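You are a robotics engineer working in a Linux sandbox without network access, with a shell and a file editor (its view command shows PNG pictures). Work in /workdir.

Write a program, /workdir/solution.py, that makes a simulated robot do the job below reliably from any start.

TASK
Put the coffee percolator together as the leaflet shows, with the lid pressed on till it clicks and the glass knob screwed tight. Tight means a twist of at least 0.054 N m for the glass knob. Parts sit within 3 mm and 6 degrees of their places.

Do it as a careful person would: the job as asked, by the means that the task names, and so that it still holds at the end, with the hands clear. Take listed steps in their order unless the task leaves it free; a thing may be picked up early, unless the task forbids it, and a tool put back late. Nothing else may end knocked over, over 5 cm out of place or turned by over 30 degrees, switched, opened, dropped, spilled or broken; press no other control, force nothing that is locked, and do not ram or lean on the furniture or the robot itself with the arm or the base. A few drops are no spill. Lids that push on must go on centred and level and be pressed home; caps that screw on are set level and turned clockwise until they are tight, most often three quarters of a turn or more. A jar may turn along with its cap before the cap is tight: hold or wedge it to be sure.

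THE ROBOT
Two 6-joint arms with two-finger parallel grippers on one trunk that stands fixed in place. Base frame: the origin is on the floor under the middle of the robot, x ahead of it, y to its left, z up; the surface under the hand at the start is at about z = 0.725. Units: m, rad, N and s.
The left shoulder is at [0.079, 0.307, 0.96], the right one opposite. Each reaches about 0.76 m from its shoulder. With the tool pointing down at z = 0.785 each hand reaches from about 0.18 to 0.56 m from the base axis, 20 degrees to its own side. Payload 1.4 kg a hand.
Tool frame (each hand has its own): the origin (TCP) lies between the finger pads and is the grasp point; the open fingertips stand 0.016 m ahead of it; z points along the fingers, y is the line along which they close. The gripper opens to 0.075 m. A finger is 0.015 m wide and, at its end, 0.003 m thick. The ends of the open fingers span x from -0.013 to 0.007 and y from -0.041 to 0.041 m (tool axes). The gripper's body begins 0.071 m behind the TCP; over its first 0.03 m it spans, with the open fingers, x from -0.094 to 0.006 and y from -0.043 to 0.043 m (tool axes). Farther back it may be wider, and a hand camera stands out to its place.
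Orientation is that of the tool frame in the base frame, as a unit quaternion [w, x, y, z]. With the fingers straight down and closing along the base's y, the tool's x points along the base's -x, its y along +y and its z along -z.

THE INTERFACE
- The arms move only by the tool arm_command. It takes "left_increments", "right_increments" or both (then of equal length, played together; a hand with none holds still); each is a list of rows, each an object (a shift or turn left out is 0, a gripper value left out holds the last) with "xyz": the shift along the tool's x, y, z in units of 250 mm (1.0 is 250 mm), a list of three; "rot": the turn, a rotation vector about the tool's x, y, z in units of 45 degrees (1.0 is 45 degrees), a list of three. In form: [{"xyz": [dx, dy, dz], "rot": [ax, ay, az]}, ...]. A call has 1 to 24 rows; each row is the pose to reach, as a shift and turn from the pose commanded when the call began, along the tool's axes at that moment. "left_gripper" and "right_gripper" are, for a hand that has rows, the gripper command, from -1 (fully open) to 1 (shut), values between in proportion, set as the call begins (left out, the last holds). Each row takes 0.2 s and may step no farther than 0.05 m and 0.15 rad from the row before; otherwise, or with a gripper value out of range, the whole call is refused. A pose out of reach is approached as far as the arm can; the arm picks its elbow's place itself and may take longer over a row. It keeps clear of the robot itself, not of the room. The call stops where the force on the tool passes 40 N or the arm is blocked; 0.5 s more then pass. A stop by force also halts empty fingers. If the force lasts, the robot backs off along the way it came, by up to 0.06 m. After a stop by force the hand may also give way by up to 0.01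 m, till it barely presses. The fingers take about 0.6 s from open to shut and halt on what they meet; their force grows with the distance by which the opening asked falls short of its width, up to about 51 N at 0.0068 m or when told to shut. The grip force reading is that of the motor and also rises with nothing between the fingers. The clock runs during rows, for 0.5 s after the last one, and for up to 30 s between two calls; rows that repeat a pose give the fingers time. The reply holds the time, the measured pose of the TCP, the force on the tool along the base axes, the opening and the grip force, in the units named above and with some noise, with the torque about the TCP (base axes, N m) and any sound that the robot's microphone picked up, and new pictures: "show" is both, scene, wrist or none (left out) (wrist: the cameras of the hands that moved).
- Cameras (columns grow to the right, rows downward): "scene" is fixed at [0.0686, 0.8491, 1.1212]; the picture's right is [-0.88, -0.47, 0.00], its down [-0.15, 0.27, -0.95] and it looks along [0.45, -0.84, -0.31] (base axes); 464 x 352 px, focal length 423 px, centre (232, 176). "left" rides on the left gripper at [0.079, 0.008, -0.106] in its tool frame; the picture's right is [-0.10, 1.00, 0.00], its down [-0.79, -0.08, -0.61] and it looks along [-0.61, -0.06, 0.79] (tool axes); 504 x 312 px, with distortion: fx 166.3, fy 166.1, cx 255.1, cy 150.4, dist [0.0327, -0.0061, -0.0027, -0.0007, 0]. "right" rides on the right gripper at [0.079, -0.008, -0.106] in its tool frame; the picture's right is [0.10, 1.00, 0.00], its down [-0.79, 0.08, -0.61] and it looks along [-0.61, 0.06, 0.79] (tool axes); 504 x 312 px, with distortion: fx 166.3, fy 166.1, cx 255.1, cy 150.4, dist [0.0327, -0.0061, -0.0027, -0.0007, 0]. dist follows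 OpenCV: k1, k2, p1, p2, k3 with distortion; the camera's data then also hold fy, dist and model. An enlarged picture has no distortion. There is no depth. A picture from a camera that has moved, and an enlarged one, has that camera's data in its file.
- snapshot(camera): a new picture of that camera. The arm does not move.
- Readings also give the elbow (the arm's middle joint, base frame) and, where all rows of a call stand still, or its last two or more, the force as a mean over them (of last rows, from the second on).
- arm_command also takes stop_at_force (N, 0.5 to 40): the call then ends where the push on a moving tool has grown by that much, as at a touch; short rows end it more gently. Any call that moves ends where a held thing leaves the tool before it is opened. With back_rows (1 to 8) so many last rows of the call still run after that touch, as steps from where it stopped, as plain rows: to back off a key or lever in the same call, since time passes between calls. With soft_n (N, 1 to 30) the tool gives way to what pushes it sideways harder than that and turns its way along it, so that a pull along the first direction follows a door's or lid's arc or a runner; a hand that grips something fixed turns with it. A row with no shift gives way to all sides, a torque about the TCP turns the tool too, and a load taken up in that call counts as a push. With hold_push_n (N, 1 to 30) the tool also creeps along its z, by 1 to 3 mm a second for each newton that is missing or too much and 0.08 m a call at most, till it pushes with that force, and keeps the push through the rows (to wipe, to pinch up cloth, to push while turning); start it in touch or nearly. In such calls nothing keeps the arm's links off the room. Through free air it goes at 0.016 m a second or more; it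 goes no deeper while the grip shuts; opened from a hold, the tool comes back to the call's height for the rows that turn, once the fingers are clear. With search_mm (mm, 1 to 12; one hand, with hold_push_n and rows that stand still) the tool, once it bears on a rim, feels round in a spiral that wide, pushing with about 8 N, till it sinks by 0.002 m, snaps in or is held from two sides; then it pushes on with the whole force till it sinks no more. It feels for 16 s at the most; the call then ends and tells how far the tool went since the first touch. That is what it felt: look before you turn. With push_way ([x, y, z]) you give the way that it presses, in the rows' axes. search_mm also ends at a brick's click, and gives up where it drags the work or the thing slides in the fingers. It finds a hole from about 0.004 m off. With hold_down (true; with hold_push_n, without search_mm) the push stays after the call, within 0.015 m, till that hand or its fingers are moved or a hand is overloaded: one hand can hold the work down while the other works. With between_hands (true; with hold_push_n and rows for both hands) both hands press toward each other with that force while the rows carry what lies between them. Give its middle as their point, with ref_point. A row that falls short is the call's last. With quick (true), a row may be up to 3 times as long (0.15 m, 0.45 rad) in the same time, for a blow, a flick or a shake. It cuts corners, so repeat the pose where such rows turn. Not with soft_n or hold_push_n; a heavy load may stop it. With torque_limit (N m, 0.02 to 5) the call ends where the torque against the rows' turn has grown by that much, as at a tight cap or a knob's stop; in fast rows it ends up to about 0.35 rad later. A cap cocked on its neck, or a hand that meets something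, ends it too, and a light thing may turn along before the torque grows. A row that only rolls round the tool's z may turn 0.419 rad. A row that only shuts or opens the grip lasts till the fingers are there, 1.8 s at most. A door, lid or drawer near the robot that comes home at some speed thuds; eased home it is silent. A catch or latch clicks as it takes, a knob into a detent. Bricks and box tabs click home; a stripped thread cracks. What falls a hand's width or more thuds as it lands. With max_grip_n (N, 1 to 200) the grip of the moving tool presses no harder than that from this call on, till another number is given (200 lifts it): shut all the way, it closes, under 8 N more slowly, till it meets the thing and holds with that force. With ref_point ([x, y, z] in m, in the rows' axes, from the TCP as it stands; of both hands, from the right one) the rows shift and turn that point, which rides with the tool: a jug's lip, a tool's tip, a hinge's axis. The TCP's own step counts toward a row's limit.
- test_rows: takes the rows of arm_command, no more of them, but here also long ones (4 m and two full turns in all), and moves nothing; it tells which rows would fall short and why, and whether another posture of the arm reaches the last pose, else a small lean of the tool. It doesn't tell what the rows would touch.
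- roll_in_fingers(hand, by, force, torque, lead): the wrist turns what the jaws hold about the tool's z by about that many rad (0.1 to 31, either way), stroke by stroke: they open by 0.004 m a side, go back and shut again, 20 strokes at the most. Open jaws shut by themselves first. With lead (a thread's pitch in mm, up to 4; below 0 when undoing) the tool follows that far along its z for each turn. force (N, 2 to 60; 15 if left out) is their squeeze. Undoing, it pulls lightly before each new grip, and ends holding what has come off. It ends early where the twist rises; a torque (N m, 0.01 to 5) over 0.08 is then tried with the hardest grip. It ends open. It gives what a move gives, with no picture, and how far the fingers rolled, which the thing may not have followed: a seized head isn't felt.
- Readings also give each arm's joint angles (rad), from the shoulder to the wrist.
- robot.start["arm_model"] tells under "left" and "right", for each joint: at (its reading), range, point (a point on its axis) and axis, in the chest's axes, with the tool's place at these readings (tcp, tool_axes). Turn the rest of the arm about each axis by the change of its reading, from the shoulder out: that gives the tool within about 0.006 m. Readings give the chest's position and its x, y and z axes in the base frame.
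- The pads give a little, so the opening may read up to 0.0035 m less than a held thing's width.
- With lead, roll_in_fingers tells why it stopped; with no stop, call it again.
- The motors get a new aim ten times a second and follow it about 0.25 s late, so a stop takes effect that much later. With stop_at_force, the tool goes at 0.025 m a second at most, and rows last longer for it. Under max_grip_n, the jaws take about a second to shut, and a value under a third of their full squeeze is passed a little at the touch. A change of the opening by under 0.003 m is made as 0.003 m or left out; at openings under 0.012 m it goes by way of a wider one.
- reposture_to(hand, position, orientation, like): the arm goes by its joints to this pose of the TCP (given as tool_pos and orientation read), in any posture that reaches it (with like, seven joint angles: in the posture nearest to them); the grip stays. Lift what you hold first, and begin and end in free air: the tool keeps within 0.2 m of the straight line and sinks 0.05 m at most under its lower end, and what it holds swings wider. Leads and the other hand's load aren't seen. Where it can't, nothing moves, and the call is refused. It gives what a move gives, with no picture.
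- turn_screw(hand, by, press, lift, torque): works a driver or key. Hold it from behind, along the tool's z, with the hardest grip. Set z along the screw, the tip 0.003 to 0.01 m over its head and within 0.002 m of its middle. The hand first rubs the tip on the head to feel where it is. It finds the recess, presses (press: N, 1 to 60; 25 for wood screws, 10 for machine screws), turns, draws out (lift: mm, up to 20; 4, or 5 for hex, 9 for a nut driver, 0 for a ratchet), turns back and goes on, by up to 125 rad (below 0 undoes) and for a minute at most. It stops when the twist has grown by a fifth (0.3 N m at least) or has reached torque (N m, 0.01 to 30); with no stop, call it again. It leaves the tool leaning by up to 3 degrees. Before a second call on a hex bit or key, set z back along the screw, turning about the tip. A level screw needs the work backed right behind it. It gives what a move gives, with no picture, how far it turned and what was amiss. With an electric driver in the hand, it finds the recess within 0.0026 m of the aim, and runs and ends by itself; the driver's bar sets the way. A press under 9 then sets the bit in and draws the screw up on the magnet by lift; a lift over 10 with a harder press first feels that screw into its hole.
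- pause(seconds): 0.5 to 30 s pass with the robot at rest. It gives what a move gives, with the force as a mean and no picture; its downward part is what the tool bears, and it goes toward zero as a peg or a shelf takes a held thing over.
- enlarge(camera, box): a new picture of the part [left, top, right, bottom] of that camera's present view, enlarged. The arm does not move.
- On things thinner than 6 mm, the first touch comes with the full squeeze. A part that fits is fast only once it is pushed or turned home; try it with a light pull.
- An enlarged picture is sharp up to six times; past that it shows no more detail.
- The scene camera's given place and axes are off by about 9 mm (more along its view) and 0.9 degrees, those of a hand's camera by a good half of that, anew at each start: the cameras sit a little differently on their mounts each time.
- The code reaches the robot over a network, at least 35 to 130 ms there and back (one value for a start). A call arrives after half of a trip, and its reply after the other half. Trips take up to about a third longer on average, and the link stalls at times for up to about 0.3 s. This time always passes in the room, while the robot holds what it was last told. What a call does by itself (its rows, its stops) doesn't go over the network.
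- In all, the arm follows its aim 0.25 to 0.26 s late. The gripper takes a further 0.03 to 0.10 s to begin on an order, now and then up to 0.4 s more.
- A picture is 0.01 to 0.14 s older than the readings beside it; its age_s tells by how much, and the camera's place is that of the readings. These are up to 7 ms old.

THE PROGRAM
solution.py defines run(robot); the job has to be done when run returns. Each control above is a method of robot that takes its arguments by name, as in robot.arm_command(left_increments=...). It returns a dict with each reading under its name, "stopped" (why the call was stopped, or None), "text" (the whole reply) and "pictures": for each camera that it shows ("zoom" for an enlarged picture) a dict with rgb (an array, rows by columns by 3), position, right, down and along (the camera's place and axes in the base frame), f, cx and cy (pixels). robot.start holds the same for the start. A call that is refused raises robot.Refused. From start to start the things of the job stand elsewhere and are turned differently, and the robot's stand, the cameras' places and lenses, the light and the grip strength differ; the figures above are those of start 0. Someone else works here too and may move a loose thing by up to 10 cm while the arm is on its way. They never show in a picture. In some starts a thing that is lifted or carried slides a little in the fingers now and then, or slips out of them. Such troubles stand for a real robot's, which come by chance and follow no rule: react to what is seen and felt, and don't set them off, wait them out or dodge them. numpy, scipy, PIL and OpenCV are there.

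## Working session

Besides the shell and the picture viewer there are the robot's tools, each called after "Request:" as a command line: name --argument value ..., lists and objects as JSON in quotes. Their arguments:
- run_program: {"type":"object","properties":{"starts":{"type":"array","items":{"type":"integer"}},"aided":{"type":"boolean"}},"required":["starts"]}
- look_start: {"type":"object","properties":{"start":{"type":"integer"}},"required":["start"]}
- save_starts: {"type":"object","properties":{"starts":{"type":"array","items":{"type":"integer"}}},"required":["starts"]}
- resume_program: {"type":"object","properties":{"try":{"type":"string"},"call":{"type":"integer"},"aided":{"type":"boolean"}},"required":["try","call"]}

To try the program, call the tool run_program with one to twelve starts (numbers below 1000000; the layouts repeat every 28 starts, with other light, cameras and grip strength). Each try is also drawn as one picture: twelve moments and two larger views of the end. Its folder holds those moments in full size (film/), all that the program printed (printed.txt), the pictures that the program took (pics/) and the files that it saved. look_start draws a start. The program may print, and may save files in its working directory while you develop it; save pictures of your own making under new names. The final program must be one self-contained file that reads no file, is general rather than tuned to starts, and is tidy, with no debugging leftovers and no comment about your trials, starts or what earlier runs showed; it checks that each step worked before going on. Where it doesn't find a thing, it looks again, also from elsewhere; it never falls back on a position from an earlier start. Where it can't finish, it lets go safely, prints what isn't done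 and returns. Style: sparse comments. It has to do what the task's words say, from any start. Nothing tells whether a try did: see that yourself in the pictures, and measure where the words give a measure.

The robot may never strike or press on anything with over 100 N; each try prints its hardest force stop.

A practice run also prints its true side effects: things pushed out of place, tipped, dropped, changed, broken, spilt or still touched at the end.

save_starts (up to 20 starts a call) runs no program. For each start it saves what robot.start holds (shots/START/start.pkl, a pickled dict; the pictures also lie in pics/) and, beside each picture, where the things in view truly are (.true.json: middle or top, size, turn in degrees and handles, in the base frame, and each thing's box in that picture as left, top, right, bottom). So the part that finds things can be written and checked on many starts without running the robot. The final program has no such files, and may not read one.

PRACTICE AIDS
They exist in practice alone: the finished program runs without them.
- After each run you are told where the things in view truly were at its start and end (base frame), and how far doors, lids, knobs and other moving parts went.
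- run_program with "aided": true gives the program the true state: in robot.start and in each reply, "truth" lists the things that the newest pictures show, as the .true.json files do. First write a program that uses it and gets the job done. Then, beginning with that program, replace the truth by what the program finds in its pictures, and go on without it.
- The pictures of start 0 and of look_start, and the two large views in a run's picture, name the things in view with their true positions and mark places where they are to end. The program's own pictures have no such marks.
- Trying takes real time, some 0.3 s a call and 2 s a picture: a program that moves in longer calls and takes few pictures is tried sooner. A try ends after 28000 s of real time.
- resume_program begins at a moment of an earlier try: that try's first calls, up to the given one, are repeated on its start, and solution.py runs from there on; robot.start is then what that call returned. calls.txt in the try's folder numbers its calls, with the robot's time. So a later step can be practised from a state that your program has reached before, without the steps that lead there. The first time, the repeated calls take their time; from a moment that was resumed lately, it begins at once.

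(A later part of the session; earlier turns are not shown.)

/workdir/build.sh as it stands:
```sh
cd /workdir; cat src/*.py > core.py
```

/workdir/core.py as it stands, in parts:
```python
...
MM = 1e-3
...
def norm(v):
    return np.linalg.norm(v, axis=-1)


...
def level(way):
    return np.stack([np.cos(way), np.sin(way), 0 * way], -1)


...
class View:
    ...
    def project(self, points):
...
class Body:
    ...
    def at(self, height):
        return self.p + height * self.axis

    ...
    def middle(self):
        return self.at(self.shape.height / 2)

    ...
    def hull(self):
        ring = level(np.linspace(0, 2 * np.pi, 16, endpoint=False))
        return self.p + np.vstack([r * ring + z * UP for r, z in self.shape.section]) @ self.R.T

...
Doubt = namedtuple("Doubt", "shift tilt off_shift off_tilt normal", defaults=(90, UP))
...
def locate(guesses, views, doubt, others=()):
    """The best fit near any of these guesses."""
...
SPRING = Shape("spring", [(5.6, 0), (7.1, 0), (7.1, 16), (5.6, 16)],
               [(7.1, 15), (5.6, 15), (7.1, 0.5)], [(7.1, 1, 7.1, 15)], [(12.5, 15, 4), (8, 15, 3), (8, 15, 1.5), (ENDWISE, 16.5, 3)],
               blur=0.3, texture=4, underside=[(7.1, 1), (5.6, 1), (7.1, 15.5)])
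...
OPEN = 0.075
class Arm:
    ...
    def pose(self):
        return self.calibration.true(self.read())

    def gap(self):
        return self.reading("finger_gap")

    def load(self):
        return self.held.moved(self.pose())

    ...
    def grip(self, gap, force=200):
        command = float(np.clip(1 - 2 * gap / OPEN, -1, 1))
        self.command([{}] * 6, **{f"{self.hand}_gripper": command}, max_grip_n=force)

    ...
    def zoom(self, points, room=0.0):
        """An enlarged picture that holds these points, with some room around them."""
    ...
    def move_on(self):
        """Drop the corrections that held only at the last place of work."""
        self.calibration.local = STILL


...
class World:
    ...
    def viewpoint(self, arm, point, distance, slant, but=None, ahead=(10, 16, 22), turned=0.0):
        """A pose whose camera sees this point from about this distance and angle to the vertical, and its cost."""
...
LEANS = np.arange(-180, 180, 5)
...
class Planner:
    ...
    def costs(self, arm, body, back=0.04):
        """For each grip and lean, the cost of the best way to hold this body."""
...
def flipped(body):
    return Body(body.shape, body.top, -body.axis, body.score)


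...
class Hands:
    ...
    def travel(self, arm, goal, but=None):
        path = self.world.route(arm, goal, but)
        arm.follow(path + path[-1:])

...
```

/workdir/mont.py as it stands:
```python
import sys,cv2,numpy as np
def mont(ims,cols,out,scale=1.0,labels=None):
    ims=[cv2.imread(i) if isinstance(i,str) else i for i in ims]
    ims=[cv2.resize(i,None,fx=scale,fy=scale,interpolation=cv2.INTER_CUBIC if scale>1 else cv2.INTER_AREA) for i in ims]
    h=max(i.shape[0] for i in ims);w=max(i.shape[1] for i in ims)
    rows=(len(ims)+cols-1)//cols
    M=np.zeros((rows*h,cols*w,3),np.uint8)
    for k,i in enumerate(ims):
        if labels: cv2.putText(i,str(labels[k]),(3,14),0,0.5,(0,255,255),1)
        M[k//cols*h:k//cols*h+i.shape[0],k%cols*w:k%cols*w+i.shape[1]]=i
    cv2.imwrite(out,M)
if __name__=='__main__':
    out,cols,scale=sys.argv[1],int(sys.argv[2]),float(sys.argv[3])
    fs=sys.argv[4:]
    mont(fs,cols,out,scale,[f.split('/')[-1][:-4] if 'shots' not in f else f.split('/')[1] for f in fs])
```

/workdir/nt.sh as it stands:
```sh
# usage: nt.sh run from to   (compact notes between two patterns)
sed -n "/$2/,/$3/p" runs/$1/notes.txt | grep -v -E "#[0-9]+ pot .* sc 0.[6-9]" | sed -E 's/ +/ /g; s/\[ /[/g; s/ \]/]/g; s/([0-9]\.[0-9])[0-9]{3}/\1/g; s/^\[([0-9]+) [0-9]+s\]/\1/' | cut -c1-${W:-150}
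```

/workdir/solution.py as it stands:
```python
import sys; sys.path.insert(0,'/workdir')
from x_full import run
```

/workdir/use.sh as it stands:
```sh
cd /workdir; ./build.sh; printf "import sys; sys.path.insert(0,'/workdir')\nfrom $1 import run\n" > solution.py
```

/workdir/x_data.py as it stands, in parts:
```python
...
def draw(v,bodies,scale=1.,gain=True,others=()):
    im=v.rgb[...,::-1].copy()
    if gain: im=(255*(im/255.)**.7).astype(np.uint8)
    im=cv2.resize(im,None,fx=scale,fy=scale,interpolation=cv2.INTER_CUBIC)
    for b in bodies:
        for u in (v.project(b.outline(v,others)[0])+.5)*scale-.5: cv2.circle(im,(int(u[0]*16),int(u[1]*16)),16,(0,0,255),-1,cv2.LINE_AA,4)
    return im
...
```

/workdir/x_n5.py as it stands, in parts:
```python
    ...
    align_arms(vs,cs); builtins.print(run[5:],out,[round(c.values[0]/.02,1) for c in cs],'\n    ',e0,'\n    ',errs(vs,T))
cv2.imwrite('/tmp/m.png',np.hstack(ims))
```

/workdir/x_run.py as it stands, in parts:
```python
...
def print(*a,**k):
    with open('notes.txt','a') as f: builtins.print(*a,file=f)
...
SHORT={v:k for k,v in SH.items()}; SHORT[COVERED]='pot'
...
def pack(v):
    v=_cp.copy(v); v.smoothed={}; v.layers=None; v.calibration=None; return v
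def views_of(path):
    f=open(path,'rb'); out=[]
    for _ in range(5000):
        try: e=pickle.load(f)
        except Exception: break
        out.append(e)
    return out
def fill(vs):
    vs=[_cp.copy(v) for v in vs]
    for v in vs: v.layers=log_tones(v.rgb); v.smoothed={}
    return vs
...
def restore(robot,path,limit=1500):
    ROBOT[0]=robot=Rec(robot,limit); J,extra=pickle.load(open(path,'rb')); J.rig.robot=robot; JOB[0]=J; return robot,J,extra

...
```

```bash
cd /workdir && cat src/c1_fit.py; cat > x_q2.py <<'EOF'
from x_run import *
from core import *
ims=[]
for run,nums in (('032_start123',(38,52,62,67,94)),('032_start95',(42,55,56))):
    for e in views_of(f'runs/{run}/views.pkl'):
        if e[0] in nums:
            v=fill(e[4])[0]; b=e[5]; uv=v.project(b.middle); c=uv.astype(int)
            M=np.float32([[3,0,200-3*c[0]],[0,3,200-3*c[1]]]); im=cv2.warpAffine(v.rgb,M,(400,400),flags=cv2.INTER_CUBIC)
            for z in (0,.016):
                for p in v.project(b.at(z)+(level(np.arange(24)*np.pi/12)*.0071)@b.R.T): cv2.circle(im,tuple(((p-c)*3+200).astype(int).tolist()),1,(255,0,0) if z else (0,0,255),-1)
            cv2.putText(im,f'{run[-3:]} {e[0]} {norm(b.middle-v.p)*1000:.0f}',(5,20),0,.6,(0,0,0),2); ims.append(im)
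cv2.imwrite('/tmp/m.png',np.vstack([np.hstack(ims[:4]),np.hstack(ims[4:8])])[...,::-1])
EOF
timeout 200 python3 x_q2.py
```

```text
# ---------------------------------------------------------------- fitting round parts to edges

class Shape:
    """A solid of revolution (mm): its section, the circles that show as edges, the walls that show in outline."""
    GRAIN = 0.25 * MM
    PAD = 160

    def __init__(self, name, section, circles=(), walls=(), grips=(), blur=0.0, texture=0.0, clear=False, underside=()):
        self.name, self.blur, self.texture, self.clear = name, blur * MM, texture * MM, clear
        self.underside = MM * np.array(underside or circles)
        self.section, self.circles, self.walls, self.grips = (np.array(v, float) * MM for v in (section, circles, walls, grips))
        self.radius, self.height = self.section.max(0)
        air = np.ones((int(self.height / self.GRAIN) + 2 * self.PAD, int(self.radius / self.GRAIN) + self.PAD), np.uint8)
        cv2.fillPoly(air, [np.round(self.section / self.GRAIN + [0, self.PAD]).astype(np.int32)], 0)
        self.field = cv2.distanceTransform(air, cv2.DIST_L2, 5) * self.GRAIN

    def distance(self, local):
        """How far these points are from the solid: 0 inside, and too little beyond 40 mm."""
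        r, z = np.hypot(local[..., 0], local[..., 1]) / self.GRAIN + 0.5, local[..., 2] / self.GRAIN + self.PAD + 0.5
        row, column = np.clip(z, 0, len(self.field) - 1), np.minimum(r, self.field.shape[1] - 1)
        return self.field[row.astype(int), column.astype(int)] + 0.7 * self.GRAIN * np.hypot(z - row, r - column)

    def from_above(self, eye):
        """Whether this eye sees the upper edges; a clear shape then shows those inside it as well."""
        return eye[2] > 0.35 * self.clear * norm(eye)

    def edges(self, eye):
        """Points, tangents and outward nudges of all edges as seen from this point, in the shape's frame."""
        points, tangents, nudges = [], [], []
        for r, z in self.circles if self.from_above(eye) else self.underside:
            a = np.linspace(0, 2 * np.pi, int(12 + 1500 * r), endpoint=False)
            points.append(r * level(a) + z * UP)
            tangents.append(level(a + np.pi / 2))
            nudges.append(np.zeros((len(a), 3)))
        for r0, z0, r1, z1 in self.walls:
            c = (r0 + (r1 - r0) * (eye[2] - z0) / (z1 - z0)) / max(norm(eye[:2]), 1e-6)
            for side in (-1, 1) if abs(c) < 0.95 else ():
                out = level(np.arctan2(eye[1], eye[0]) + side * np.arccos(c))
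                foot, top = r0 * out + z0 * UP, r1 * out + z1 * UP
                n = int(np.clip(norm(top - foot) / (2.5 * MM), 4, 24))
                points.append(foot + (top - foot) * ((np.arange(n) + 0.5) / n)[:, None])
                tangents.append(np.tile(unit(top - foot), (n, 1)))
                nudges.append(np.tile(0.5 * MM * out, (n, 1)))
        return np.vstack(points), np.vstack(tangents), np.vstack(nudges)


class Body:
    """A shape at a place: p is the middle of its foot."""

    def __init__(self, shape, p, axis=UP, score=0.0):
        self.shape, self.p, self.axis, self.score = shape, np.array(p, float), unit(np.array(axis, float)), score
        self.R = swing(UP, self.axis)

    def at(self, height):
        return self.p + height * self.axis

    @property
    def middle(self):
        return self.at(self.shape.height / 2)

    @property
    def top(self):
        return self.at(self.shape.height)

    @property
    def tilt(self):
        return angle(self.axis, UP)

    @property
    def lying(self):
        return 45 < self.tilt < 135

    @property
    def lowest(self):
        r, z = self.shape.section.T
        return self.p[2] + (z * self.axis[2] - r * norm(self.axis[:2])).min()

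    def moved(self, motion):
        return Body(self.shape, motion.p + motion.R @ self.p, motion.R @ self.axis, self.score)

    def shifted(self, by):
        return Body(self.shape, self.p + by, self.axis, self.score)

    def set_on(self, z):
        return self.shifted((z - self.lowest) * UP)

    def distance(self, points):
        return self.shape.distance((points - self.p) @ self.R)

    def hull(self):
        ring = level(np.linspace(0, 2 * np.pi, 16, endpoint=False))
        return self.p + np.vstack([r * ring + z * UP for r, z in self.shape.section]) @ self.R.T

    def outline(self, view, others=()):
        """The edge points that this view can show, with their tangents."""
        eye = (view.p - self.p) @ self.R
        points, tangents, nudges = (v @ self.R.T for v in self.shape.edges(eye))
        points = points + self.p
        rays = (points + nudges)[:, None] + unit(view.p - points)[:, None] * np.arange(MM, 0.11, 0.6 * MM)[:, None]
        blocked = np.zeros(len(points), bool)
        for tool, gap in filter(None, [(view.tool, view.gap), view.other_hand]):
            blocked |= in_fingers((rays[:, ::3] - tool.p) @ tool.R, gap, 1.2 * MM).any(1)
        for body in (*others, self):
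            if not body.shape.clear or (body is self and not self.shape.from_above(eye)):
                blocked |= (body.distance(rays) == 0).sum(1) > 1
        return points[~blocked], tangents[~blocked]


def in_fingers(local, gap, room):
    x, y, z = local[..., 0], np.abs(local[..., 1]) - gap / 2, local[..., 2]
    far, near, thick = (np.interp(-z, -FINGER[:, 0], FINGER[:, k]) for k in (1, 2, 3))
    return (z < FINGER[0, 0] + room) & (x > far - room) & (x < near + room) & (y > -room) & (y < thick + room)


def normals(view, points, tangents):
    uv = view.project(points)
    along = unit(view.project(points + 1e-4 * tangents) - uv)
    return uv, along[:, ::-1] * [1, -1]


def directions(tones, sigma):
    """Edge directions as doubled angles, with a strength that levels off."""
    gx, gy = (cv2.Sobel(tones, cv2.CV_32F, dx, 1 - dx, scale=sigma / 8) for dx in (1, 0))
    xx, yy, xy = (gx * gx).mean(2), (gy * gy).mean(2), (gx * gy).mean(2)
    return np.dstack([xx - yy, 2 * xy]) / (xx + yy + 0.03 ** 2)[..., None]


def edge_field(view, sigma):
    return directions(view.tones(sigma), sigma)


def sweep(view, field, points, tangents, shifts):
    """How well the outline lies on edges after each shift."""
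    keep = slice(None, None, len(points) // 130 + 1)
    points, tangents = points[keep], tangents[keep]
    n = normals(view, points, tangents)[1]
    doubled = np.c_[n[:, 0] ** 2 - n[:, 1] ** 2, 2 * n[:, 0] * n[:, 1]]
    uv = view.project(points + shifts[:, None])
    return (sample(field, uv) * doubled).sum(2).mean(1)


def find_edges(view, points, tangents, reach, sigma, faint=False):
    """For each point: its normal, the offset (px) to the best edge along it, and that edge's strength.
    Faint edges count too if asked for, but then only where they run the right way."""
    uv, n = normals(view, points, tangents)
    step = sigma / 2
    s = np.arange(-int(reach / step) - 3, int(reach / step) + 4) * step
    tones = view.tones(0.8 * sigma)
    strips = [sample(tones, (uv + n[:, ::-1] * [t, -t] * sigma)[:, None] + n[:, None] * s[:, None]) for t in (-2, 0, 2)]
    strip, skew = sum(strips) / 3, ((strips[2] - strips[0])[:, 2:-2] ** 2).mean(2)
    slope = np.sqrt(((strip[:, 2:] - strip[:, :-2]) ** 2).mean(2))
    before, here, after = slope[:, :-2], slope[:, 1:-1], slope[:, 2:]
    strength = here ** 2 / (here ** 2 + (0.5 * skew + 0.013 ** 2 if faint else 0.03 ** 2)) * ((here >= before) & (here > after))
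    s = s[2:-2]
    k = np.arange(len(uv)), (strength * here ** 0.2 * np.exp(-(s / reach) ** 2)).argmax(1)
    bend = np.minimum(2 * (before[k] - 2 * here[k] + after[k]), -1e-9)
    offset = s[k[1]] + step * np.clip((before[k] - after[k]) / bend, -0.5, 0.5)
    return uv, n, offset, strength[k] * view.contains(uv, 3)


# How far a guess may be off: in a plane and out of it, each as a shift (m) and a tilt (degrees).
Doubt = namedtuple("Doubt", "shift tilt off_shift off_tilt normal", defaults=(90, UP))


def refine(body, views, doubt, reach=2 * MM, others=(), prior=None):
    """Pull a body onto the edges in the views."""
    prior = prior or body
    pivot = body.shape.height / 2
    for width in reach * np.array([1, 0.7, 0.45, 0.3, 0.15, 0, 0]):
        data, found, total = [], 0.0, 0
        for view in views:
            points, tangents = body.outline(view, others)
            pixel = view.pixel(body.middle)
            if len(points) < 8 or pixel <= 0:
                continue
            fine = max(1.0, body.shape.blur / pixel)
            span = max(width / pixel, 2.2 * fine)
            uv, n, offset, strength = find_edges(view, points, tangents, span, max(1.0, span / 5), body.shape.clear)
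            motions = [*np.eye(3), *(np.cross(e, points - body.at(pivot)) for e in body.R.T[:2])]
            J = np.stack([((view.project(points + 1e-5 * m) - uv) * n).sum(1) / 1e-5 for m in motions], 1)
            data.append((J, offset, strength, span))
            found += (strength * np.exp(-(offset / (1.5 * fine)) ** 2)).sum()
            total += max(view.contains(uv, 3).sum(), 0.6 * len(uv))
        if not data:
            return Body(body.shape, body.p, body.axis)
        across, hinge = np.outer(doubt.normal, doubt.normal), np.cross(doubt.normal, prior.axis) @ body.R[:, :2]
        stiffness = block_diag((np.eye(3) - across) / doubt.shift ** 2 + across / doubt.off_shift ** 2,
                               np.eye(2) / np.radians(doubt.tilt) ** 2 + np.outer(hinge, hinge) / np.radians(doubt.off_tilt) ** 2)
        off = np.r_[body.at(pivot) - prior.at(pivot), np.cross(prior.axis, body.axis) @ body.R[:, :2]]
        x = np.zeros(5)
        for _ in range(4):
            H, g = stiffness, -stiffness @ off
            for J, offset, strength, span in data:
                w = 0.3 * strength / ((0.3 * span) ** 2 + (offset - J @ x) ** 2)
                H, g = H + J.T @ (J * w[:, None]), g + J.T @ (w * offset)
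            x = np.linalg.solve(H, g)
        axis = turn(body.R[:, :2] @ x[3:]) @ body.axis
        body = Body(body.shape, body.at(pivot) + x[:3] - pivot * axis, axis, found / total)
    return body


def peaks(scores, places, apart, count):
    chosen = []
    for k in np.argsort(-scores)[:2000]:
        if not chosen or norm(places[chosen] - places[k]).min() > apart:
            chosen.append(k)
            if len(chosen) == count:
                break
    return chosen


def lattice(reach, step):
    axes = [np.arange(-int(r / step), int(r / step) + 1) * step for r in reach]
    return np.stack(np.meshgrid(*axes, indexing="ij"), -1).reshape(-1, 3)


def coil_likeness(body, view):
    """From 0 to 1: whether fine stripes cover this body, run round it, and leave its bore clear."""
    sight, pixel = unit(body.middle - view.p), max(view.pixel(body.middle), 0.05 * MM)
    grid = lattice([0.011, 0.011, 0], 0.7 * MM) @ swing(UP, sight).T
    points, inner = body.middle + grid, norm(grid) < 5 * MM
    apart = body.distance(points[:, None] + sight * np.arange(-0.012, 0.012, 0.7 * MM)[:, None]).min(1)
    grey = view.tones(0.7).mean(2)
    detail = cv2.GaussianBlur(np.abs(grey - cv2.GaussianBlur(grey, (0, 0), max(0.5 * MM / pixel, 1.4))), (0, 0), 0.6 * MM / pixel)
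    striped = np.clip((sample(detail, view.project(points)[None])[0] - 0.015) / 0.035, 0, 1)
    side = unit(np.cross(body.axis, sight))
    steps = 0.4 * MM * np.array([np.cross(side, sight), side])[:, None]
    lengthwise, crosswise = ((sample(grey, view.project(points[inner] + steps))
                              - sample(grey, view.project(points[inner] - steps))) ** 2).mean(1)
    askew = max(crosswise - 0.6 * lengthwise, 0) / (crosswise + lengthwise + 1e-4) * (1 - (body.axis @ sight) ** 2)
    bore = inner & (apart > 1.5 * MM)
    return min(striped[apart == 0].mean() / 0.65, 1) ** 2 * (1 - 0.8 * striped[bore].sum() / (bore.sum() + 5)) * max(1 - 2 * askew, 0.2)


def locate(guesses, views, doubt, others=()):
    """The best fit near any of these guesses."""
    first, texture = views[0], guesses[0].shape.texture
    if texture:
        views = [v.with_texture(texture / v.pixel(guesses[0].middle)) for v in views]
    reach = 1.5 * np.array([doubt.shift, doubt.shift, doubt.off_shift])
    step = max(reach[0] / 12, 0.8 * MM)
    shifts = lattice(reach / [1, 1, 2], step) * [1, 1, 2] @ swing(UP, doubt.normal).T
    fields = [edge_field(v, np.clip(0.6 * step / v.pixel(guesses[0].middle), 1, 12)) for v in views]
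    options, starts = [], 3 + int(doubt.shift / (5 * MM))
    for guess in guesses:
        outlines = [guess.outline(v, others) for v in views]
        scores = sum((sweep(v, f, *o, shifts) for v, f, o in zip(views, fields, outlines) if len(o[0]) > 8), 0 * shifts[:, 0])
        if texture:
            pattern = views[0].tones(texture / first.pixel(guesses[0].middle))[..., 3]
            scores += sample(pattern, first.project(guess.middle + shifts[None]))[0]
        options += [(scores[k], guess, shifts[k]) for k in peaks(scores, shifts, 2.5 * step, starts)]
    options.sort(key=lambda option: -option[0])
    fits = [refine(guess.shifted(shift), views, doubt, max(1.5 * step, guess.shape.radius / 12), others, guess)
            for _, guess, shift in options[:starts + len(guesses) // 4]]
    for body in fits if texture else ():
        body.score *= coil_likeness(body, first)
    return max(fits, key=lambda body: body.score)


def follow_up(body, views, slight, great, others):
    """Fit a body that has most likely not moved: a fit farther off must be clearly better."""
    near, far = (locate([body], views, doubt, others) for doubt in (slight, great))
    return far if far.score > near.score + 0.06 else near
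```

View /tmp/m.png

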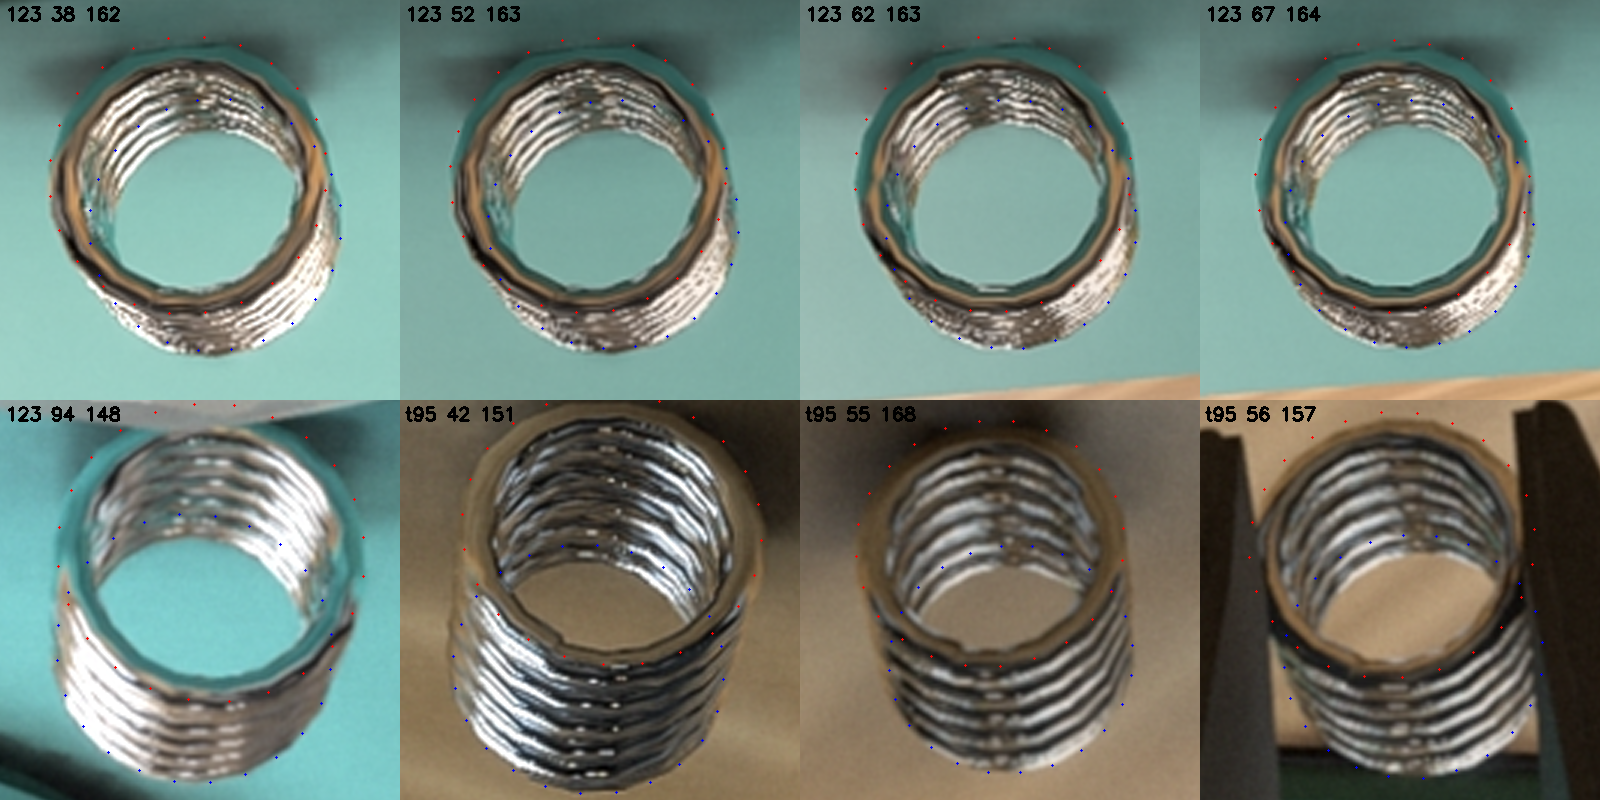

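```bash
cd /workdir && head -c 1500 runs/026_start2/calls.txt; ls runs/026_start2 | head -20; cat > x_q3.py <<'EOF'
from x_run import *
from core import *
P=builtins.print
for run,ck in (('032_start123','T133'),('032_start95','T162'),('032_start123','T252')):
    J,_=pickle.load(open(f'runs/{run}/ck_{ck}.pkl','rb')); W=J.world; b=W.bodies[SPRING]
    P(run,ck,b.middle,b.axis,{SHORT[s]:x.middle[:2].round(3) for s,x in W.bodies.items()})
    for arm in J.arms:
        arm.move_on()
        for e in (b,flipped(b)):
            c=J.planner.costs(arm,e)
            for g in range(len(c)):
                ok=np.isfinite(c[g])
                if ok.any(): P(arm.hand,g,[(int(l),round(float(x),1)) for l,x in zip(LEANS[ok],c[g][ok])][:14])
EOF
export OMP_NUM_THREADS=1; timeout 300 python3 x_q3.py
```

```text
1 3.4 s arm_command
2 5.6 s arm_command
3 5.7 s enlarge
4 7.7 s arm_command
5 9.9 s arm_command
6 10.0 s enlarge
7 12.0 s arm_command
8 14.0 s arm_command
9 16.0 s arm_command
10 16.0 s enlarge
11 18.1 s arm_command
12 20.1 s arm_command
13 20.1 s enlarge
14 22.1 s arm_command
15 25.6 s arm_command
16 25.7 s snapshot
17 25.8 s snapshot
18 29.4 s arm_command
19 29.5 s snapshot
20 29.6 s snapshot
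21 32.6 s arm_command
22 32.7 s snapshot
23 32.8 s snapshot
24 35.4 s arm_command
25 35.5 s snapshot
26 35.6 s snapshot
27 37.4 s arm_command
28 37.5 s snapshot
29 37.6 s snapshot
30 39.4 s arm_command
31 39.5 s snapshot
32 39.6 s snapshot
33 41.8 s arm_command
34 41.9 s snapshot
35 42.0 s snapshot
36 44.9 s arm_command
37 44.9 s snapshot
38 45.0 s snapshot
39 78.0 s arm_command
40 80.9 s arm_command
41 82.7 s arm_command
42 82.8 s enlarge
43 87.9 s arm_command
44 90.3 s arm_command
45 91.1 s arm_command
46 91.2 s enlarge
47 93.3 s arm_command
48 94.1 s arm_command
49 94.9 s arm_command
50 95.0 s enlarge
51 97.2 s arm_command
52 99.2 s arm_command
53 101.0 s arm_command
54 101.1 s enlarge
55 106.5 s arm_command
56 106.5 s enlarge
57 111.9 s arm_command
58 113.7 s arm_command
59 113.8 s enlarge
60 114.5 s enlarge
61 115.2 s enlarge
62 117.8 s arm_command
63 119.0 s arm_command
64 120.4 s arm_command
65 121.6 s arm_command
66 123.0 s arm_command
67 124.2 s arm_command
68 125.4 s arm_command
69 126.6 s arm_command
70 127.8 s arm_command
71 127.9 s enlarge
72 129.8 s arm_command
73 131.0 scalls.txt
film
film.png
pics
printed.txt
solution.py
032_start123 T133 [ 0.6287 -0.0532  0.7322] [-0.0088  0.9999  0.0085] {'pot': array([0.512, 0.091]), 'basket': array([0.534, 0.438]), 'lid': array([ 0.524, -0.132]), 'disc': array([ 0.552, -0.252]), 'plate': array([0.666, 0.394]), 'knob': array([ 0.37, -0.25]), 'spring': array([ 0.629, -0.053]), 'stem': array([0.512, 0.091])}
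032_start95 T162 [ 0.628  -0.0393  0.7321] [-0.0515  0.9987 -0.0017] {'pot': array([0.509, 0.096]), 'basket': array([0.522, 0.44 ]), 'lid': array([ 0.52 , -0.124]), 'disc': array([ 0.55 , -0.244]), 'plate': array([0.65 , 0.402]), 'knob': array([ 0.368, -0.244]), 'spring': array([ 0.628, -0.039]), 'stem': array([0.51 , 0.097])}
032_start123 T252 [ 0.3678 -0.122   0.7402] [-0.4483  0.8937  0.0183] {'pot': array([0.508, 0.103]), 'stem': array([0.509, 0.103]), 'basket': array([0.534, 0.438]), 'lid': array([ 0.524, -0.132]), 'disc': array([ 0.552, -0.252]), 'plate': array([0.666, 0.394]), 'knob': array([ 0.372, -0.25 ]), 'spring': array([ 0.368, -0.122])}
left 0 [(-80, 11.1), (-75, 0.1), (-70, 0.0), (-65, 0.0), (-60, 0.0), (-55, 0.3), (-50, 1.0), (-45, 1.7), (-40, 2.3)]
left 1 [(-80, 13.6), (-75, 1.1), (-70, 0.5), (-65, 0.5), (-60, 0.5), (-55, 0.7), (-50, 1.1), (-45, 1.6), (-40, 2.1)]
left 2 [(-80, 12.1), (-75, 1.6), (-70, 1.0), (-65, 1.0), (-60, 1.0), (-55, 1.2), (-50, 1.6), (-45, 2.1), (-40, 2.6)]
left 3 [(-180, 14.9), (-175, 14.9), (-170, 14.9), (-165, 14.9), (-160, 14.9), (-155, 14.9), (-150, 14.9), (-145, 14.9), (-140, 14.9), (-135, 14.9), (-130, 14.9), (-125, 14.9), (-120, 14.9), (-115, 14.9)]
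left 0 [(100, 19.5), (105, 1.7), (110, 0.0), (115, 0.0), (120, 0.1), (125, 0.6), (130, 1.2), (135, 1.9), (140, 2.6)]
left 1 [(100, 13.6), (105, 1.1), (110, 0.5), (115, 0.5), (120, 0.5), (125, 0.7), (130, 1.1), (135, 1.6), (140, 2.1)]
left 2 [(100, 12.1), (105, 1.6), (110, 1.0), (115, 1.0), (120, 1.0), (125, 1.2), (130, 1.6), (135, 2.1), (140, 2.6)]
left 3 [(-180, 15.2), (-175, 15.2), (-170, 15.2), (-165, 15.2), (-160, 15.2), (-155, 15.2), (-150, 15.2), (-145, 15.2), (-140, 15.2), (-135, 15.2), (-130, 15.2), (-125, 15.2), (-120, 15.2), (-115, 15.2)]
right 0 [(-120, 7.6), (-115, 2.7), (-110, 1.3), (-105, 0.6), (-100, 0.5), (-95, 0.5), (-90, 0.5), (-85, 0.6), (-80, 0.6), (-75, 0.7), (-70, 0.8), (-65, 0.9), (-60, 1.2), (-55, 1.8)]
right 1 [(-120, 7.1), (-115, 2.6), (-110, 1.2), (-105, 1.1), (-100, 1.0), (-95, 1.0), (-90, 1.0), (-85, 1.1), (-80, 1.1), (-75, 1.2), (-70, 1.3), (-65, 1.4), (-60, 1.6), (-55, 2.1)]
right 2 [(-125, 14.7), (-120, 6.3), (-115, 2.4), (-110, 1.7), (-105, 1.6), (-100, 1.5), (-95, 1.5), (-90, 1.5), (-85, 1.6), (-80, 1.6), (-75, 1.7), (-70, 1.8), (-65, 1.9), (-60, 2.1)]
right 3 [(-180, 7.5), (-175, 7.5), (-170, 7.5), (-165, 7.5), (-160, 7.5), (-155, 7.5), (-150, 7.5), (-145, 7.5), (-140, 7.5), (-135, 7.5), (-130, 7.5), (-125, 7.5), (-120, 7.5), (-115, 7.5)]
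right 0 [(-130, 5.4), (-125, 3.8), (-120, 2.6), (-115, 1.9), (-110, 1.1), (-105, 0.5), (-100, 0.5), (-95, 0.5), (-90, 0.5), (-85, 0.6), (-80, 0.7), (-75, 0.8), (-70, 0.9), (-65, 1.1)]
right 1 [(-130, 4.8), (-125, 3.1), (-120, 1.8), (-115, 1.1), (-110, 1.0), (-105, 1.0), (-100, 1.0), (-95, 1.0), (-90, 1.0), (-85, 1.1), (-80, 1.2), (-75, 1.3), (-70, 1.4), (-65, 1.6)]
right 2 [(-130, 3.9), (-125, 2.1), (-120, 1.6), (-115, 1.6), (-110, 1.5), (-105, 1.5), (-100, 1.5), (-95, 1.5), (-90, 1.5), (-85, 1.6), (-80, 1.7), (-75, 1.8), (-70, 1.9), (-65, 2.1)]
```

```bash
cd /workdir && cat > x_q4.py <<'EOF'
from x_run import *
from core import *
def run(robot):
    robot,J,_=restore(robot,'/workdir/runs/032_start123/ck_T252.pkl',400)
    J.rig.reply=robot.start; W=J.world; b=W.bodies[SPRING]; L,R=J.arms
    v=L.zoom(b.hull(),.012); cv2.imwrite('own.png',draw(v,[b])); pk=[pack(v)]
    for k,(sl,tu) in enumerate(((60,0.),(20,0.))):
        J.travel(R,W.viewpoint(R,b.middle,.26 if k==0 else .3,sl,SPRING,turned=tu)[0]); R.grip(OPEN)
        v=R.zoom(b.hull(),.025); cv2.imwrite(f'side{k}.png',v.rgb[...,::-1]); pk.append(pack(v))
        builtins.print(v.p,b.middle,b.axis,L.pose().p)
        break
    pickle.dump((pk,b,L.pose()),open('pk.pkl','wb'))
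    L.grip(0); builtins.print(L.gap())
    v=R.zoom(b.hull(),.025); cv2.imwrite('side1.png',v.rgb[...,::-1])
EOF
./use.sh x_q4
```

```text
(no output)
```

Request:
resume_program --try "032_start123" --call 251 --aided true

```text
start 123: the program ran to its end; ended at 404 s after 6 calls; force stops 0; side effects: none; picture: runs/033_start123/film.png
truly, at the start (base frame, m): percolator pot middle [0.515, 0.112, 0.792], turned 113.0 degrees; pump stem middle [0.661, 0.299, 0.804], turned 56.0 degrees; basket spring middle [0.637, -0.049, 0.732], turned -179.0 degrees; grounds basket middle [0.524, 0.456, 0.753], turned 105.0 degrees; filter disc middle [0.558, -0.25, 0.738], turned -143.0 degrees; spreader plate middle [0.658, 0.418, 0.742], turned -59.0 degrees; percolator lid middle [0.529, -0.13, 0.749], turned 49.0 degrees; glass knob middle [0.373, -0.248, 0.748], turned -90.0 degrees; teal prep board middle [0.51, -0.197, 0.729], turned -82.0 degrees
truly, at the end (base frame, m): percolator pot middle [0.515, 0.112, 0.792], turned 113.0 degrees; pump stem middle [0.516, 0.109, 0.8], turned 31.0 degrees; basket spring middle [0.375, -0.127, 0.74], turned -173.0 degrees; grounds basket middle [0.524, 0.456, 0.753], turned 105.0 degrees; filter disc middle [0.558, -0.25, 0.738], turned -143.0 degrees; spreader plate middle [0.659, 0.418, 0.742], turned -59.0 degrees; percolator lid middle [0.528, -0.13, 0.749], turned 49.0 degrees; glass knob middle [0.373, -0.248, 0.748], turned -90.0 degrees; teal prep board middle [0.51, -0.197, 0.729], turned -82.0 degrees; yellow beaker middle [0.635, -0.4, 0.769], turned -90.0 degrees; green beaker middle [0.73, -0.355, 0.769], turned -90.0 degrees
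[ 0.1534 -0.1597  0.8819] [ 0.3678 -0.122   0.7402] [-0.4483  0.8937  0.0183] [ 0.362  -0.1101  0.7488]
0.0
```

```bash
cd /workdir && python3 mont.py /tmp/m.png 3 1.1 runs/033_start123/{own,side0,side1}.png
```

```text
(no output)
```

View /tmp/m.png

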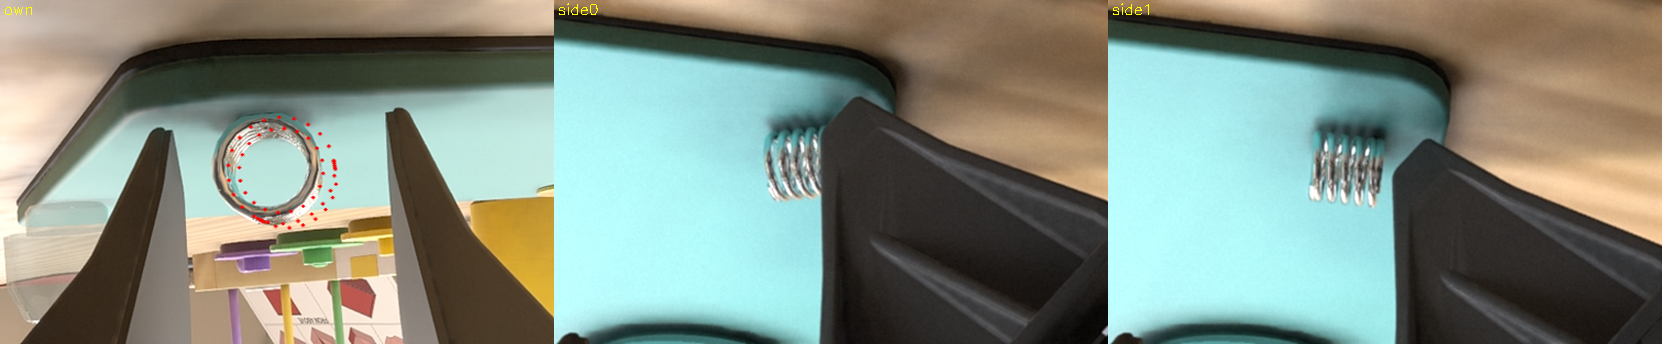

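```bash
cd /workdir && cat > x_q5.py <<'EOF'
from x_run import *
from core import *
import glob
P=builtins.print
for run in sorted(glob.glob('runs/030_*')+glob.glob('runs/032_*')):
    out=[]
    for e in views_of(run+'/views.pkl'):
        if e[2] in('held','seated') and e[5].shape is SPRING and len(e[4])==2 and e[5].score>.6:
            vs=fill(e[4]); b=e[5]; row=[]
            for v in vs:
                s=locate([b],[v],Doubt(6*MM,2,6*MM),e[7]); row.append('%.1f%%'%(100*(norm(s.middle-v.p)/norm(b.middle-v.p)-1)))
            out.append(e[2][0]+' '+'/'.join(row))
    P(run[5:],' | '.join(out))
EOF
export OMP_NUM_THREADS=1; timeout 400 python3 x_q5.py
```

```text
030_start34 h 3.6%/-0.4% | h 3.7%/-0.0% | h 2.7%/0.2% | h 1.7%/-0.2% | h -1.9%/0.5% | s 1.4%/1.5%
030_start56 h -3.1%/-0.8% | h -3.3%/-0.9% | h -1.4%/-0.0% | h -1.8%/0.2% | h -5.0%/-0.2% | s -0.8%/1.5%
030_start59 h -5.0%/-0.9% | h -5.0%/-0.3% | h -4.4%/-0.1% | h -2.5%/2.2% | h -4.5%/1.6% | h -4.8%/-0.6% | h -3.5%/2.2% | s -1.4%/1.4%
030_start60 h -0.4%/-0.1% | h -0.6%/-0.1% | h 0.2%/-0.0% | h -5.2%/0.1% | h 1.4%/-0.7% | h 4.0%/0.3% | s -0.6%/-0.2%
030_start62 h -3.9%/0.1% | h -3.6%/0.2% | h -3.3%/0.3% | h -2.5%/0.1% | s -0.6%/1.0%
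030_start63 h -5.8%/0.5% | h -4.8%/0.6% | h -3.2%/-0.3% | s -1.4%/1.3%
030_start64 h -6.2%/-0.8% | h -5.0%/-1.2% | h -4.8%/-0.4% | h -5.7%/-1.0% | h -5.4%/-0.8% | h -4.1%/0.0% | s -1.0%/1.4%
030_start66 h 3.2%/0.0% | h -5.0%/-0.3% | h -6.1%/-0.5% | h -3.4%/-0.8% | s -1.9%/1.5%
030_start68 h -5.2%/0.1% | h -4.2%/-0.8% | h -4.8%/-0.2% | h 1.4%/-0.3% | h -1.7%/-0.8% | h -4.4%/-0.7% | h -1.1%/-0.1% | s -0.2%/1.4%
030_start69 h -6.6%/-0.1% | h 4.1%/0.6% | h -5.5%/-0.4% | h -2.0%/0.0% | s 1.3%/1.5%
032_start118 h 2.7%/-0.4% | h 3.2%/-0.1% | h -1.2%/0.4% | h -4.0%/-0.1% | h -4.1%/0.1% | h -5.5%/0.1% | s -0.6%/1.5%
032_start123 h -4.5%/-0.9% | h -2.9%/0.2% | h -2.7%/-0.6% | s 1.5%/1.5%
032_start85 h -5.8%/-0.5% | h -5.8%/-0.8% | h -5.1%/0.5% | h -5.2%/-0.3% | h -4.9%/-0.1% | h -0.5%/-0.8% | s 1.1%/-1.9%
032_start87 h -4.5%/0.4% | h -4.0%/-0.9% | h -3.9%/-0.2% | h -3.6%/-0.3% | s -0.8%/1.4%
032_start88 h -5.3%/-0.1% | h -5.5%/0.2% | h -5.1%/0.0% | h -4.0%/-0.6% | s -1.5%/-0.6%
032_start90 h -5.2%/0.1% | h -2.6%/-0.5% | h -6.5%/0.4% | s 1.2%/1.5%
032_start95 h 0.4%/-0.7% | h -0.6%/-0.4% | h 0.4%/0.7% | h -3.6%/-0.2% | s -1.8%/1.5%
032_start96 h -5.9%/0.1% | h -4.1%/-0.4% | h -3.7%/-0.2% | h -3.5%/-0.0% | s -0.8%/1.4%
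```

```bash
cd /workdir && cat > x_q6.py <<'EOF'
from x_run import *
from core import *
import glob
P=builtins.print
D=[];S=[]
for run in sorted(glob.glob('runs/030_*')+glob.glob('runs/032_*')):
    es=[e for e in views_of(run+'/views.pkl') if e[5].shape is SPRING and e[5].score>.55]
    D+=[e for e in es if e[2]=='held' and len(e[4])==2][1:2]
    S+=[(run[-3:],)+e for e in es if e[2]=='sight']
pickle.dump((D,S),open('/tmp/spr.pkl','wb')); P(len(D),len(S))
EOF
cat > x_q7.py <<'EOF'
from x_run import *
from core import *
P=builtins.print
D,S=pickle.load(open('/tmp/spr.pkl','rb'))
S=[s[1:] for s in S if s[0]=='123' and s[1] in (38,52,62,67,72,77)]
D=[(fill(e[4]),e[5],e[7]) for e in D]; S=[(fill(e[4]),e[5],e[7]) for e in S]
for ro,ri,rb in eval(sys.argv[1]):
    SPRING.circles=MM*np.array([(ro,15),(ri,15),(rb,.5)]); SPRING.underside=MM*np.array([(ro,1),(ri,1),(rb,15.5)])
    r=[];sc=[]
    for vs,b,o in D:
        s=locate([b],vs[:1],Doubt(6*MM,2,6*MM),o); r.append(100*(norm(s.middle-vs[0].p)/norm(b.middle-vs[0].p)-1)); sc.append(s.score)
    q=[];qs=[]
    for vs,b,o in S:
        s=locate([b],vs,Doubt(6*MM,5,6*MM),o); q.append(1000*(norm(s.middle-vs[0].p)-norm(b.middle-vs[0].p))); qs.append(s.score)
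    P(ro,ri,rb,'held med %.1f sd %.1f sc %.2f'%(np.median(r),np.std(r),np.mean(sc)),'endon',np.round(q,1),'%.2f'%np.mean(qs),flush=True)
EOF
export OMP_NUM_THREADS=1; timeout 200 python3 x_q6.py; (timeout 300 python3 x_q7.py "[(7.1,5.6,7.1),(7.3,5.6,7.1),(7.3,5.8,7.3),(7.5,5.6,7.5)]" & timeout 300 python3 x_q7.py "[(7.4,5.8,7.1),(7.4,5.7,7.4),(7.5,5.9,7.5),(7.5,5.5,7.1)]"; wait)
```

```text
18 80
7.1 5.6 7.1 held med -3.8 sd 3.1 sc 0.84 endon [0.3 0.3 0.4 0.6 0.6 0.4] 0.89
7.4 5.8 7.1 held med -2.2 sd 3.6 sc 0.85 endon [5.4 5.1 6.6 6.7 7.4 7. ] 0.87
7.3 5.6 7.1 held med -3.4 sd 3.0 sc 0.86 endon [2.8 2.5 2.1 1.8 2.  2.3] 0.85
7.4 5.7 7.4 held med -2.3 sd 3.3 sc 0.85 endon [4.9 5.  4.5 4.2 6.4 6. ] 0.84
7.3 5.8 7.3 held med -2.3 sd 2.5 sc 0.85 endon [4.7 4.5 6.3 5.8 5.1 5.9] 0.87
7.5 5.9 7.5 held med -1.4 sd 2.8 sc 0.84 endon [7.6 8.  9.3 9.1 9.4 9. ] 0.87
7.5 5.6 7.5 held med -3.0 sd 2.7 sc 0.85 endon [6.  4.4 4.6 3.5 5.3 6.3] 0.79
7.5 5.5 7.1 held med -2.9 sd 3.2 sc 0.85 endon [4.6 3.  3.4 2.7 5.1 3.8] 0.80
```

```bash
cd /workdir && W=190 ./nt.sh 032_start87 "===== spring" "===== basket" | grep -v -E "offset|press|stem stem" | head -42; cat /tmp/p.py
```

```text
92 ===== spring
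96 #19 examine right spring sc 0.68 d [2. -4.5 -0.5] da 3.0 tilt 3.0 [0.68 0.45]
99 #20 examine right spring sc 0.68 d [2. -4.5 -0.5] da 3.0 tilt 3.0 [0.55 0.4]
104 #21 examine left spring sc 0.00 d [1.7 7.7 -0.6] da 90.0 tilt 90.0 [0. 0.]
107 #22 examine left spring sc 0.00 d [1.7 7.7 -0.6] da 90.0 tilt 90.0 [0. 0.]
107 TROUBLE no clear way for the hand
183 #23 stock pot [0.311 0.084] stem [0.31 0.084] basket [0.23 0.308] lid [0.426 -0.104] disc [0.332 -0.278] plate [0.36 0.454] knob [0.24 -0.004] spring [0.212 -0.252]
187 #24 examine right spring sc 0.63 d [2.3 -3.7 -0.6] da 4.8 tilt 4.8 [0.63 0.33]
190 #25 examine right spring sc 0.77 d [2.3 -2.7 -2.2] da 2.6 tilt 2.6 [0.77 0.69]
190 plan left 0 -30 (array([0.384, 0.208, 0.725]), array([0., 0., 1.]))
197 #26 sight left spring sc 0.72 d [3.5 8.8 -3.7] da 1.8 tilt 1.8
199 felt 3.4
202 #27 sight left spring sc 0.74 d [-0.1 -0.4 -1.3] da 2.0 tilt 2.0
208 gripped 14.6 [0.7 -1.3 1.7]
210 #28 held left spring sc 0.71 d [0.3 -0.6 -0.1] da 0.1 tilt 0.1
213 #29 held left spring sc 0.66 d [-0.6 -0.1 0.] da 0.0 tilt 0.3
216 put down [-0.9 -1.1 -4.4]
221 #30 examine left spring sc 0.58 d [0.4 -1. -1.9] da 7.6 tilt 7.6 [0.58 0.27]
224 #31 examine left spring sc 0.72 d [-2.1 -1.4 0.5] da 3.7 tilt 3.7 [0.72 0.68]
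224 plan left 0 20 None
227 #32 sight left spring sc 0.72 d [-1. 1.4 1.2] da 1.1 tilt 1.1
229 felt -0.8
232 #33 sight left spring sc 0.85 d [2.7 -0.3 -1.] da 0.6 tilt 0.6
234 gripped 14.3 [0.2 1.2 0.1]
236 #34 held left spring sc 0.81 d [0.1 -0.1 0.1] da 0.1 tilt 0.5
243 #39 held left spring sc 0.74 d [0.5 0.3 -0.2] da 0.1 tilt 1.2
247 #43 held left spring sc 0.69 d [1. 0.2 -0.8] da 0.1 tilt 0.4
247 aim [1.168 -0.7] -1.1 0.388
252 #47 held left spring sc 0.76 d [0.2 0.1 -0.1] da 0.0 tilt 0.0
252 aim [0.2 -0.2] -1.0 0.0
258 #51 held left spring sc 0.74 d [-0.4 0.3 0.3] da 0.1 tilt 0.1
258 entered 133.1 [-0.096 0.8] 0.098
271 foot [-0.0 -0.485 67.9]
278 #57 seated spring sc 0.79 d [-0.3 0.2 -1.5] da 1.5 tilt 1.5
 TRUTH spring [-1. 1.] [65. 81.] tilt 0 yaw -76.0 pot [0.325, 0.09, 0.792] 173.0 0
278 ===== basket
import re
def sub(f,a,b):
    s=open(f).read(); assert s.count(a)==1,(f,a,s.count(a)); open(f,'w').write(s.replace(a,b))
```

```bash
cd /workdir && for r in 85 88 96; do W=130 ./nt.sh 032_start$r "===== pump" "===== spring" | grep -E "plan|gripped|put down|TRUTH"; done; W=150 ./nt.sh 032_start90 "===== spring" "gripped" | grep -v -E "offset|press" | head -30
```

```text
45 plan left 4 140 (array([0.384, 0.246, 0.757]), array([-0. , -0.99, -0.14]))
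53 gripped 45.9 [0.4 -0.2 -0.6]
61 put down [1.6 0.5 0.8]
69 plan left 0 65 (array([0.528, 0.304, 0.733]), array([0., 0., 1.]))
82 gripped 7.8 [-4.3 3.9 2.6]
90 put down [10.1 0.7 -2.7]
95 plan left 0 25 None
105 gripped 7.8 [-0.1 0.5 -0.074]
 TRUTH stem [-1. -0.] [4. 146.] tilt 0 yaw -46.0 pot [0.523, 0.081, 0.792] -74.0 0
45 plan left 4 150 (array([0.365, 0.173, 0.749]), array([0.5 , -0.86, -0.14]))
60 gripped 45.9 [-0.4 0.501 0.9]
68 put down [6.7 -4.5 -1.5]
76 plan right 1 -55 (array([0.4 , 0.112, 0.725]), array([0., 0., 1.]))
84 gripped 7.5 [0.082 0.0 -0.3]
92 put down [0.5 1.0 -3.2]
98 plan left 0 30 None
107 gripped 7.5 [0.5 -0.0 -0.4]
 TRUTH stem [-1. 0.] [4. 146.] tilt 0 yaw -32.0 pot [0.571, 0.226, 0.792] -148.0 0
45 plan left 3 140 (array([0.352, 0.314, 0.757]), array([0. , 0.99, -0.14]))
53 gripped 7.8 [0.7 -0.5 -0.8]
60 put down [0.2 0.8 -6.0]
68 plan left 1 55 (array([0.576, 0.32 , 0.733]), array([0., 0., 1.]))
76 gripped 7.8 [-0.4 -0.3 0.1]
84 put down [5.1 0.4 -7.257]
89 plan left 0 20 None
97 gripped 7.6 [0.6 -0.2 -0.5]
 TRUTH stem [-0. -0.] [4. 146.] tilt 0 yaw 53.0 pot [0.427, 0.129, 0.792] 166.0 0
102 ===== spring
106 #20 examine right spring sc 0.49 d [6.9 24.8 -0.8] da 1.4 tilt 1.4 [0.49 0.48]
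109 #21 examine right spring sc 0.49 d [3.2 24.7 -0.7] da 3.6 tilt 3.6 [0.49 0.5]
112 #22 examine right spring sc 0.04 d [19.1 15.2 5.1] da 12.3 tilt 12.3 [0.04 0.01]
115 #23 examine right spring sc 0.04 d [19.1 15.2 5.1] da 12.3 tilt 12.3 [0.02 0.04]
118 #24 examine right spring sc 0.03 d [5.3 9.1 -2.5] da 90.1 tilt 90.1 [0.03 0.03]
121 #25 examine right spring sc 0.03 d [2.4 2.4 0.] da 89.8 tilt 89.8 [0.03 0.03]
121 TROUBLE the spring is not where it was seen
196 #26 stock pot [0.427 0.024] stem [0.427 0.025] basket [0.324 0.284] lid [0.358 -0.282] disc [0.544 -0.324] plate [0.614 0.228] knob [0.642 -0.198]
201 #27 examine left spring sc 0.77 d [-2.7 -2.8 -1.5] da 90.2 tilt 90.2 [0.55 0.77]
204 #28 examine left spring sc 0.79 d [0.3 -4. -1.7] da 89.7 tilt 89.7 [0.47 0.79]
204 plan right 1 65 (array([0.4 , -0.128, 0.733]), array([0., 0., 1.]))
210 #29 sight right spring sc 0.70 d [-3.3 7.2 -5.5] da 3.4 tilt 89.7
212 felt -1.5
215 #30 sight right spring sc 0.68 d [-0.4 0.2 2.3] da 2.2 tilt 90.6
222 gripped 13.9 [-3.5 -4.3 0.5]
```

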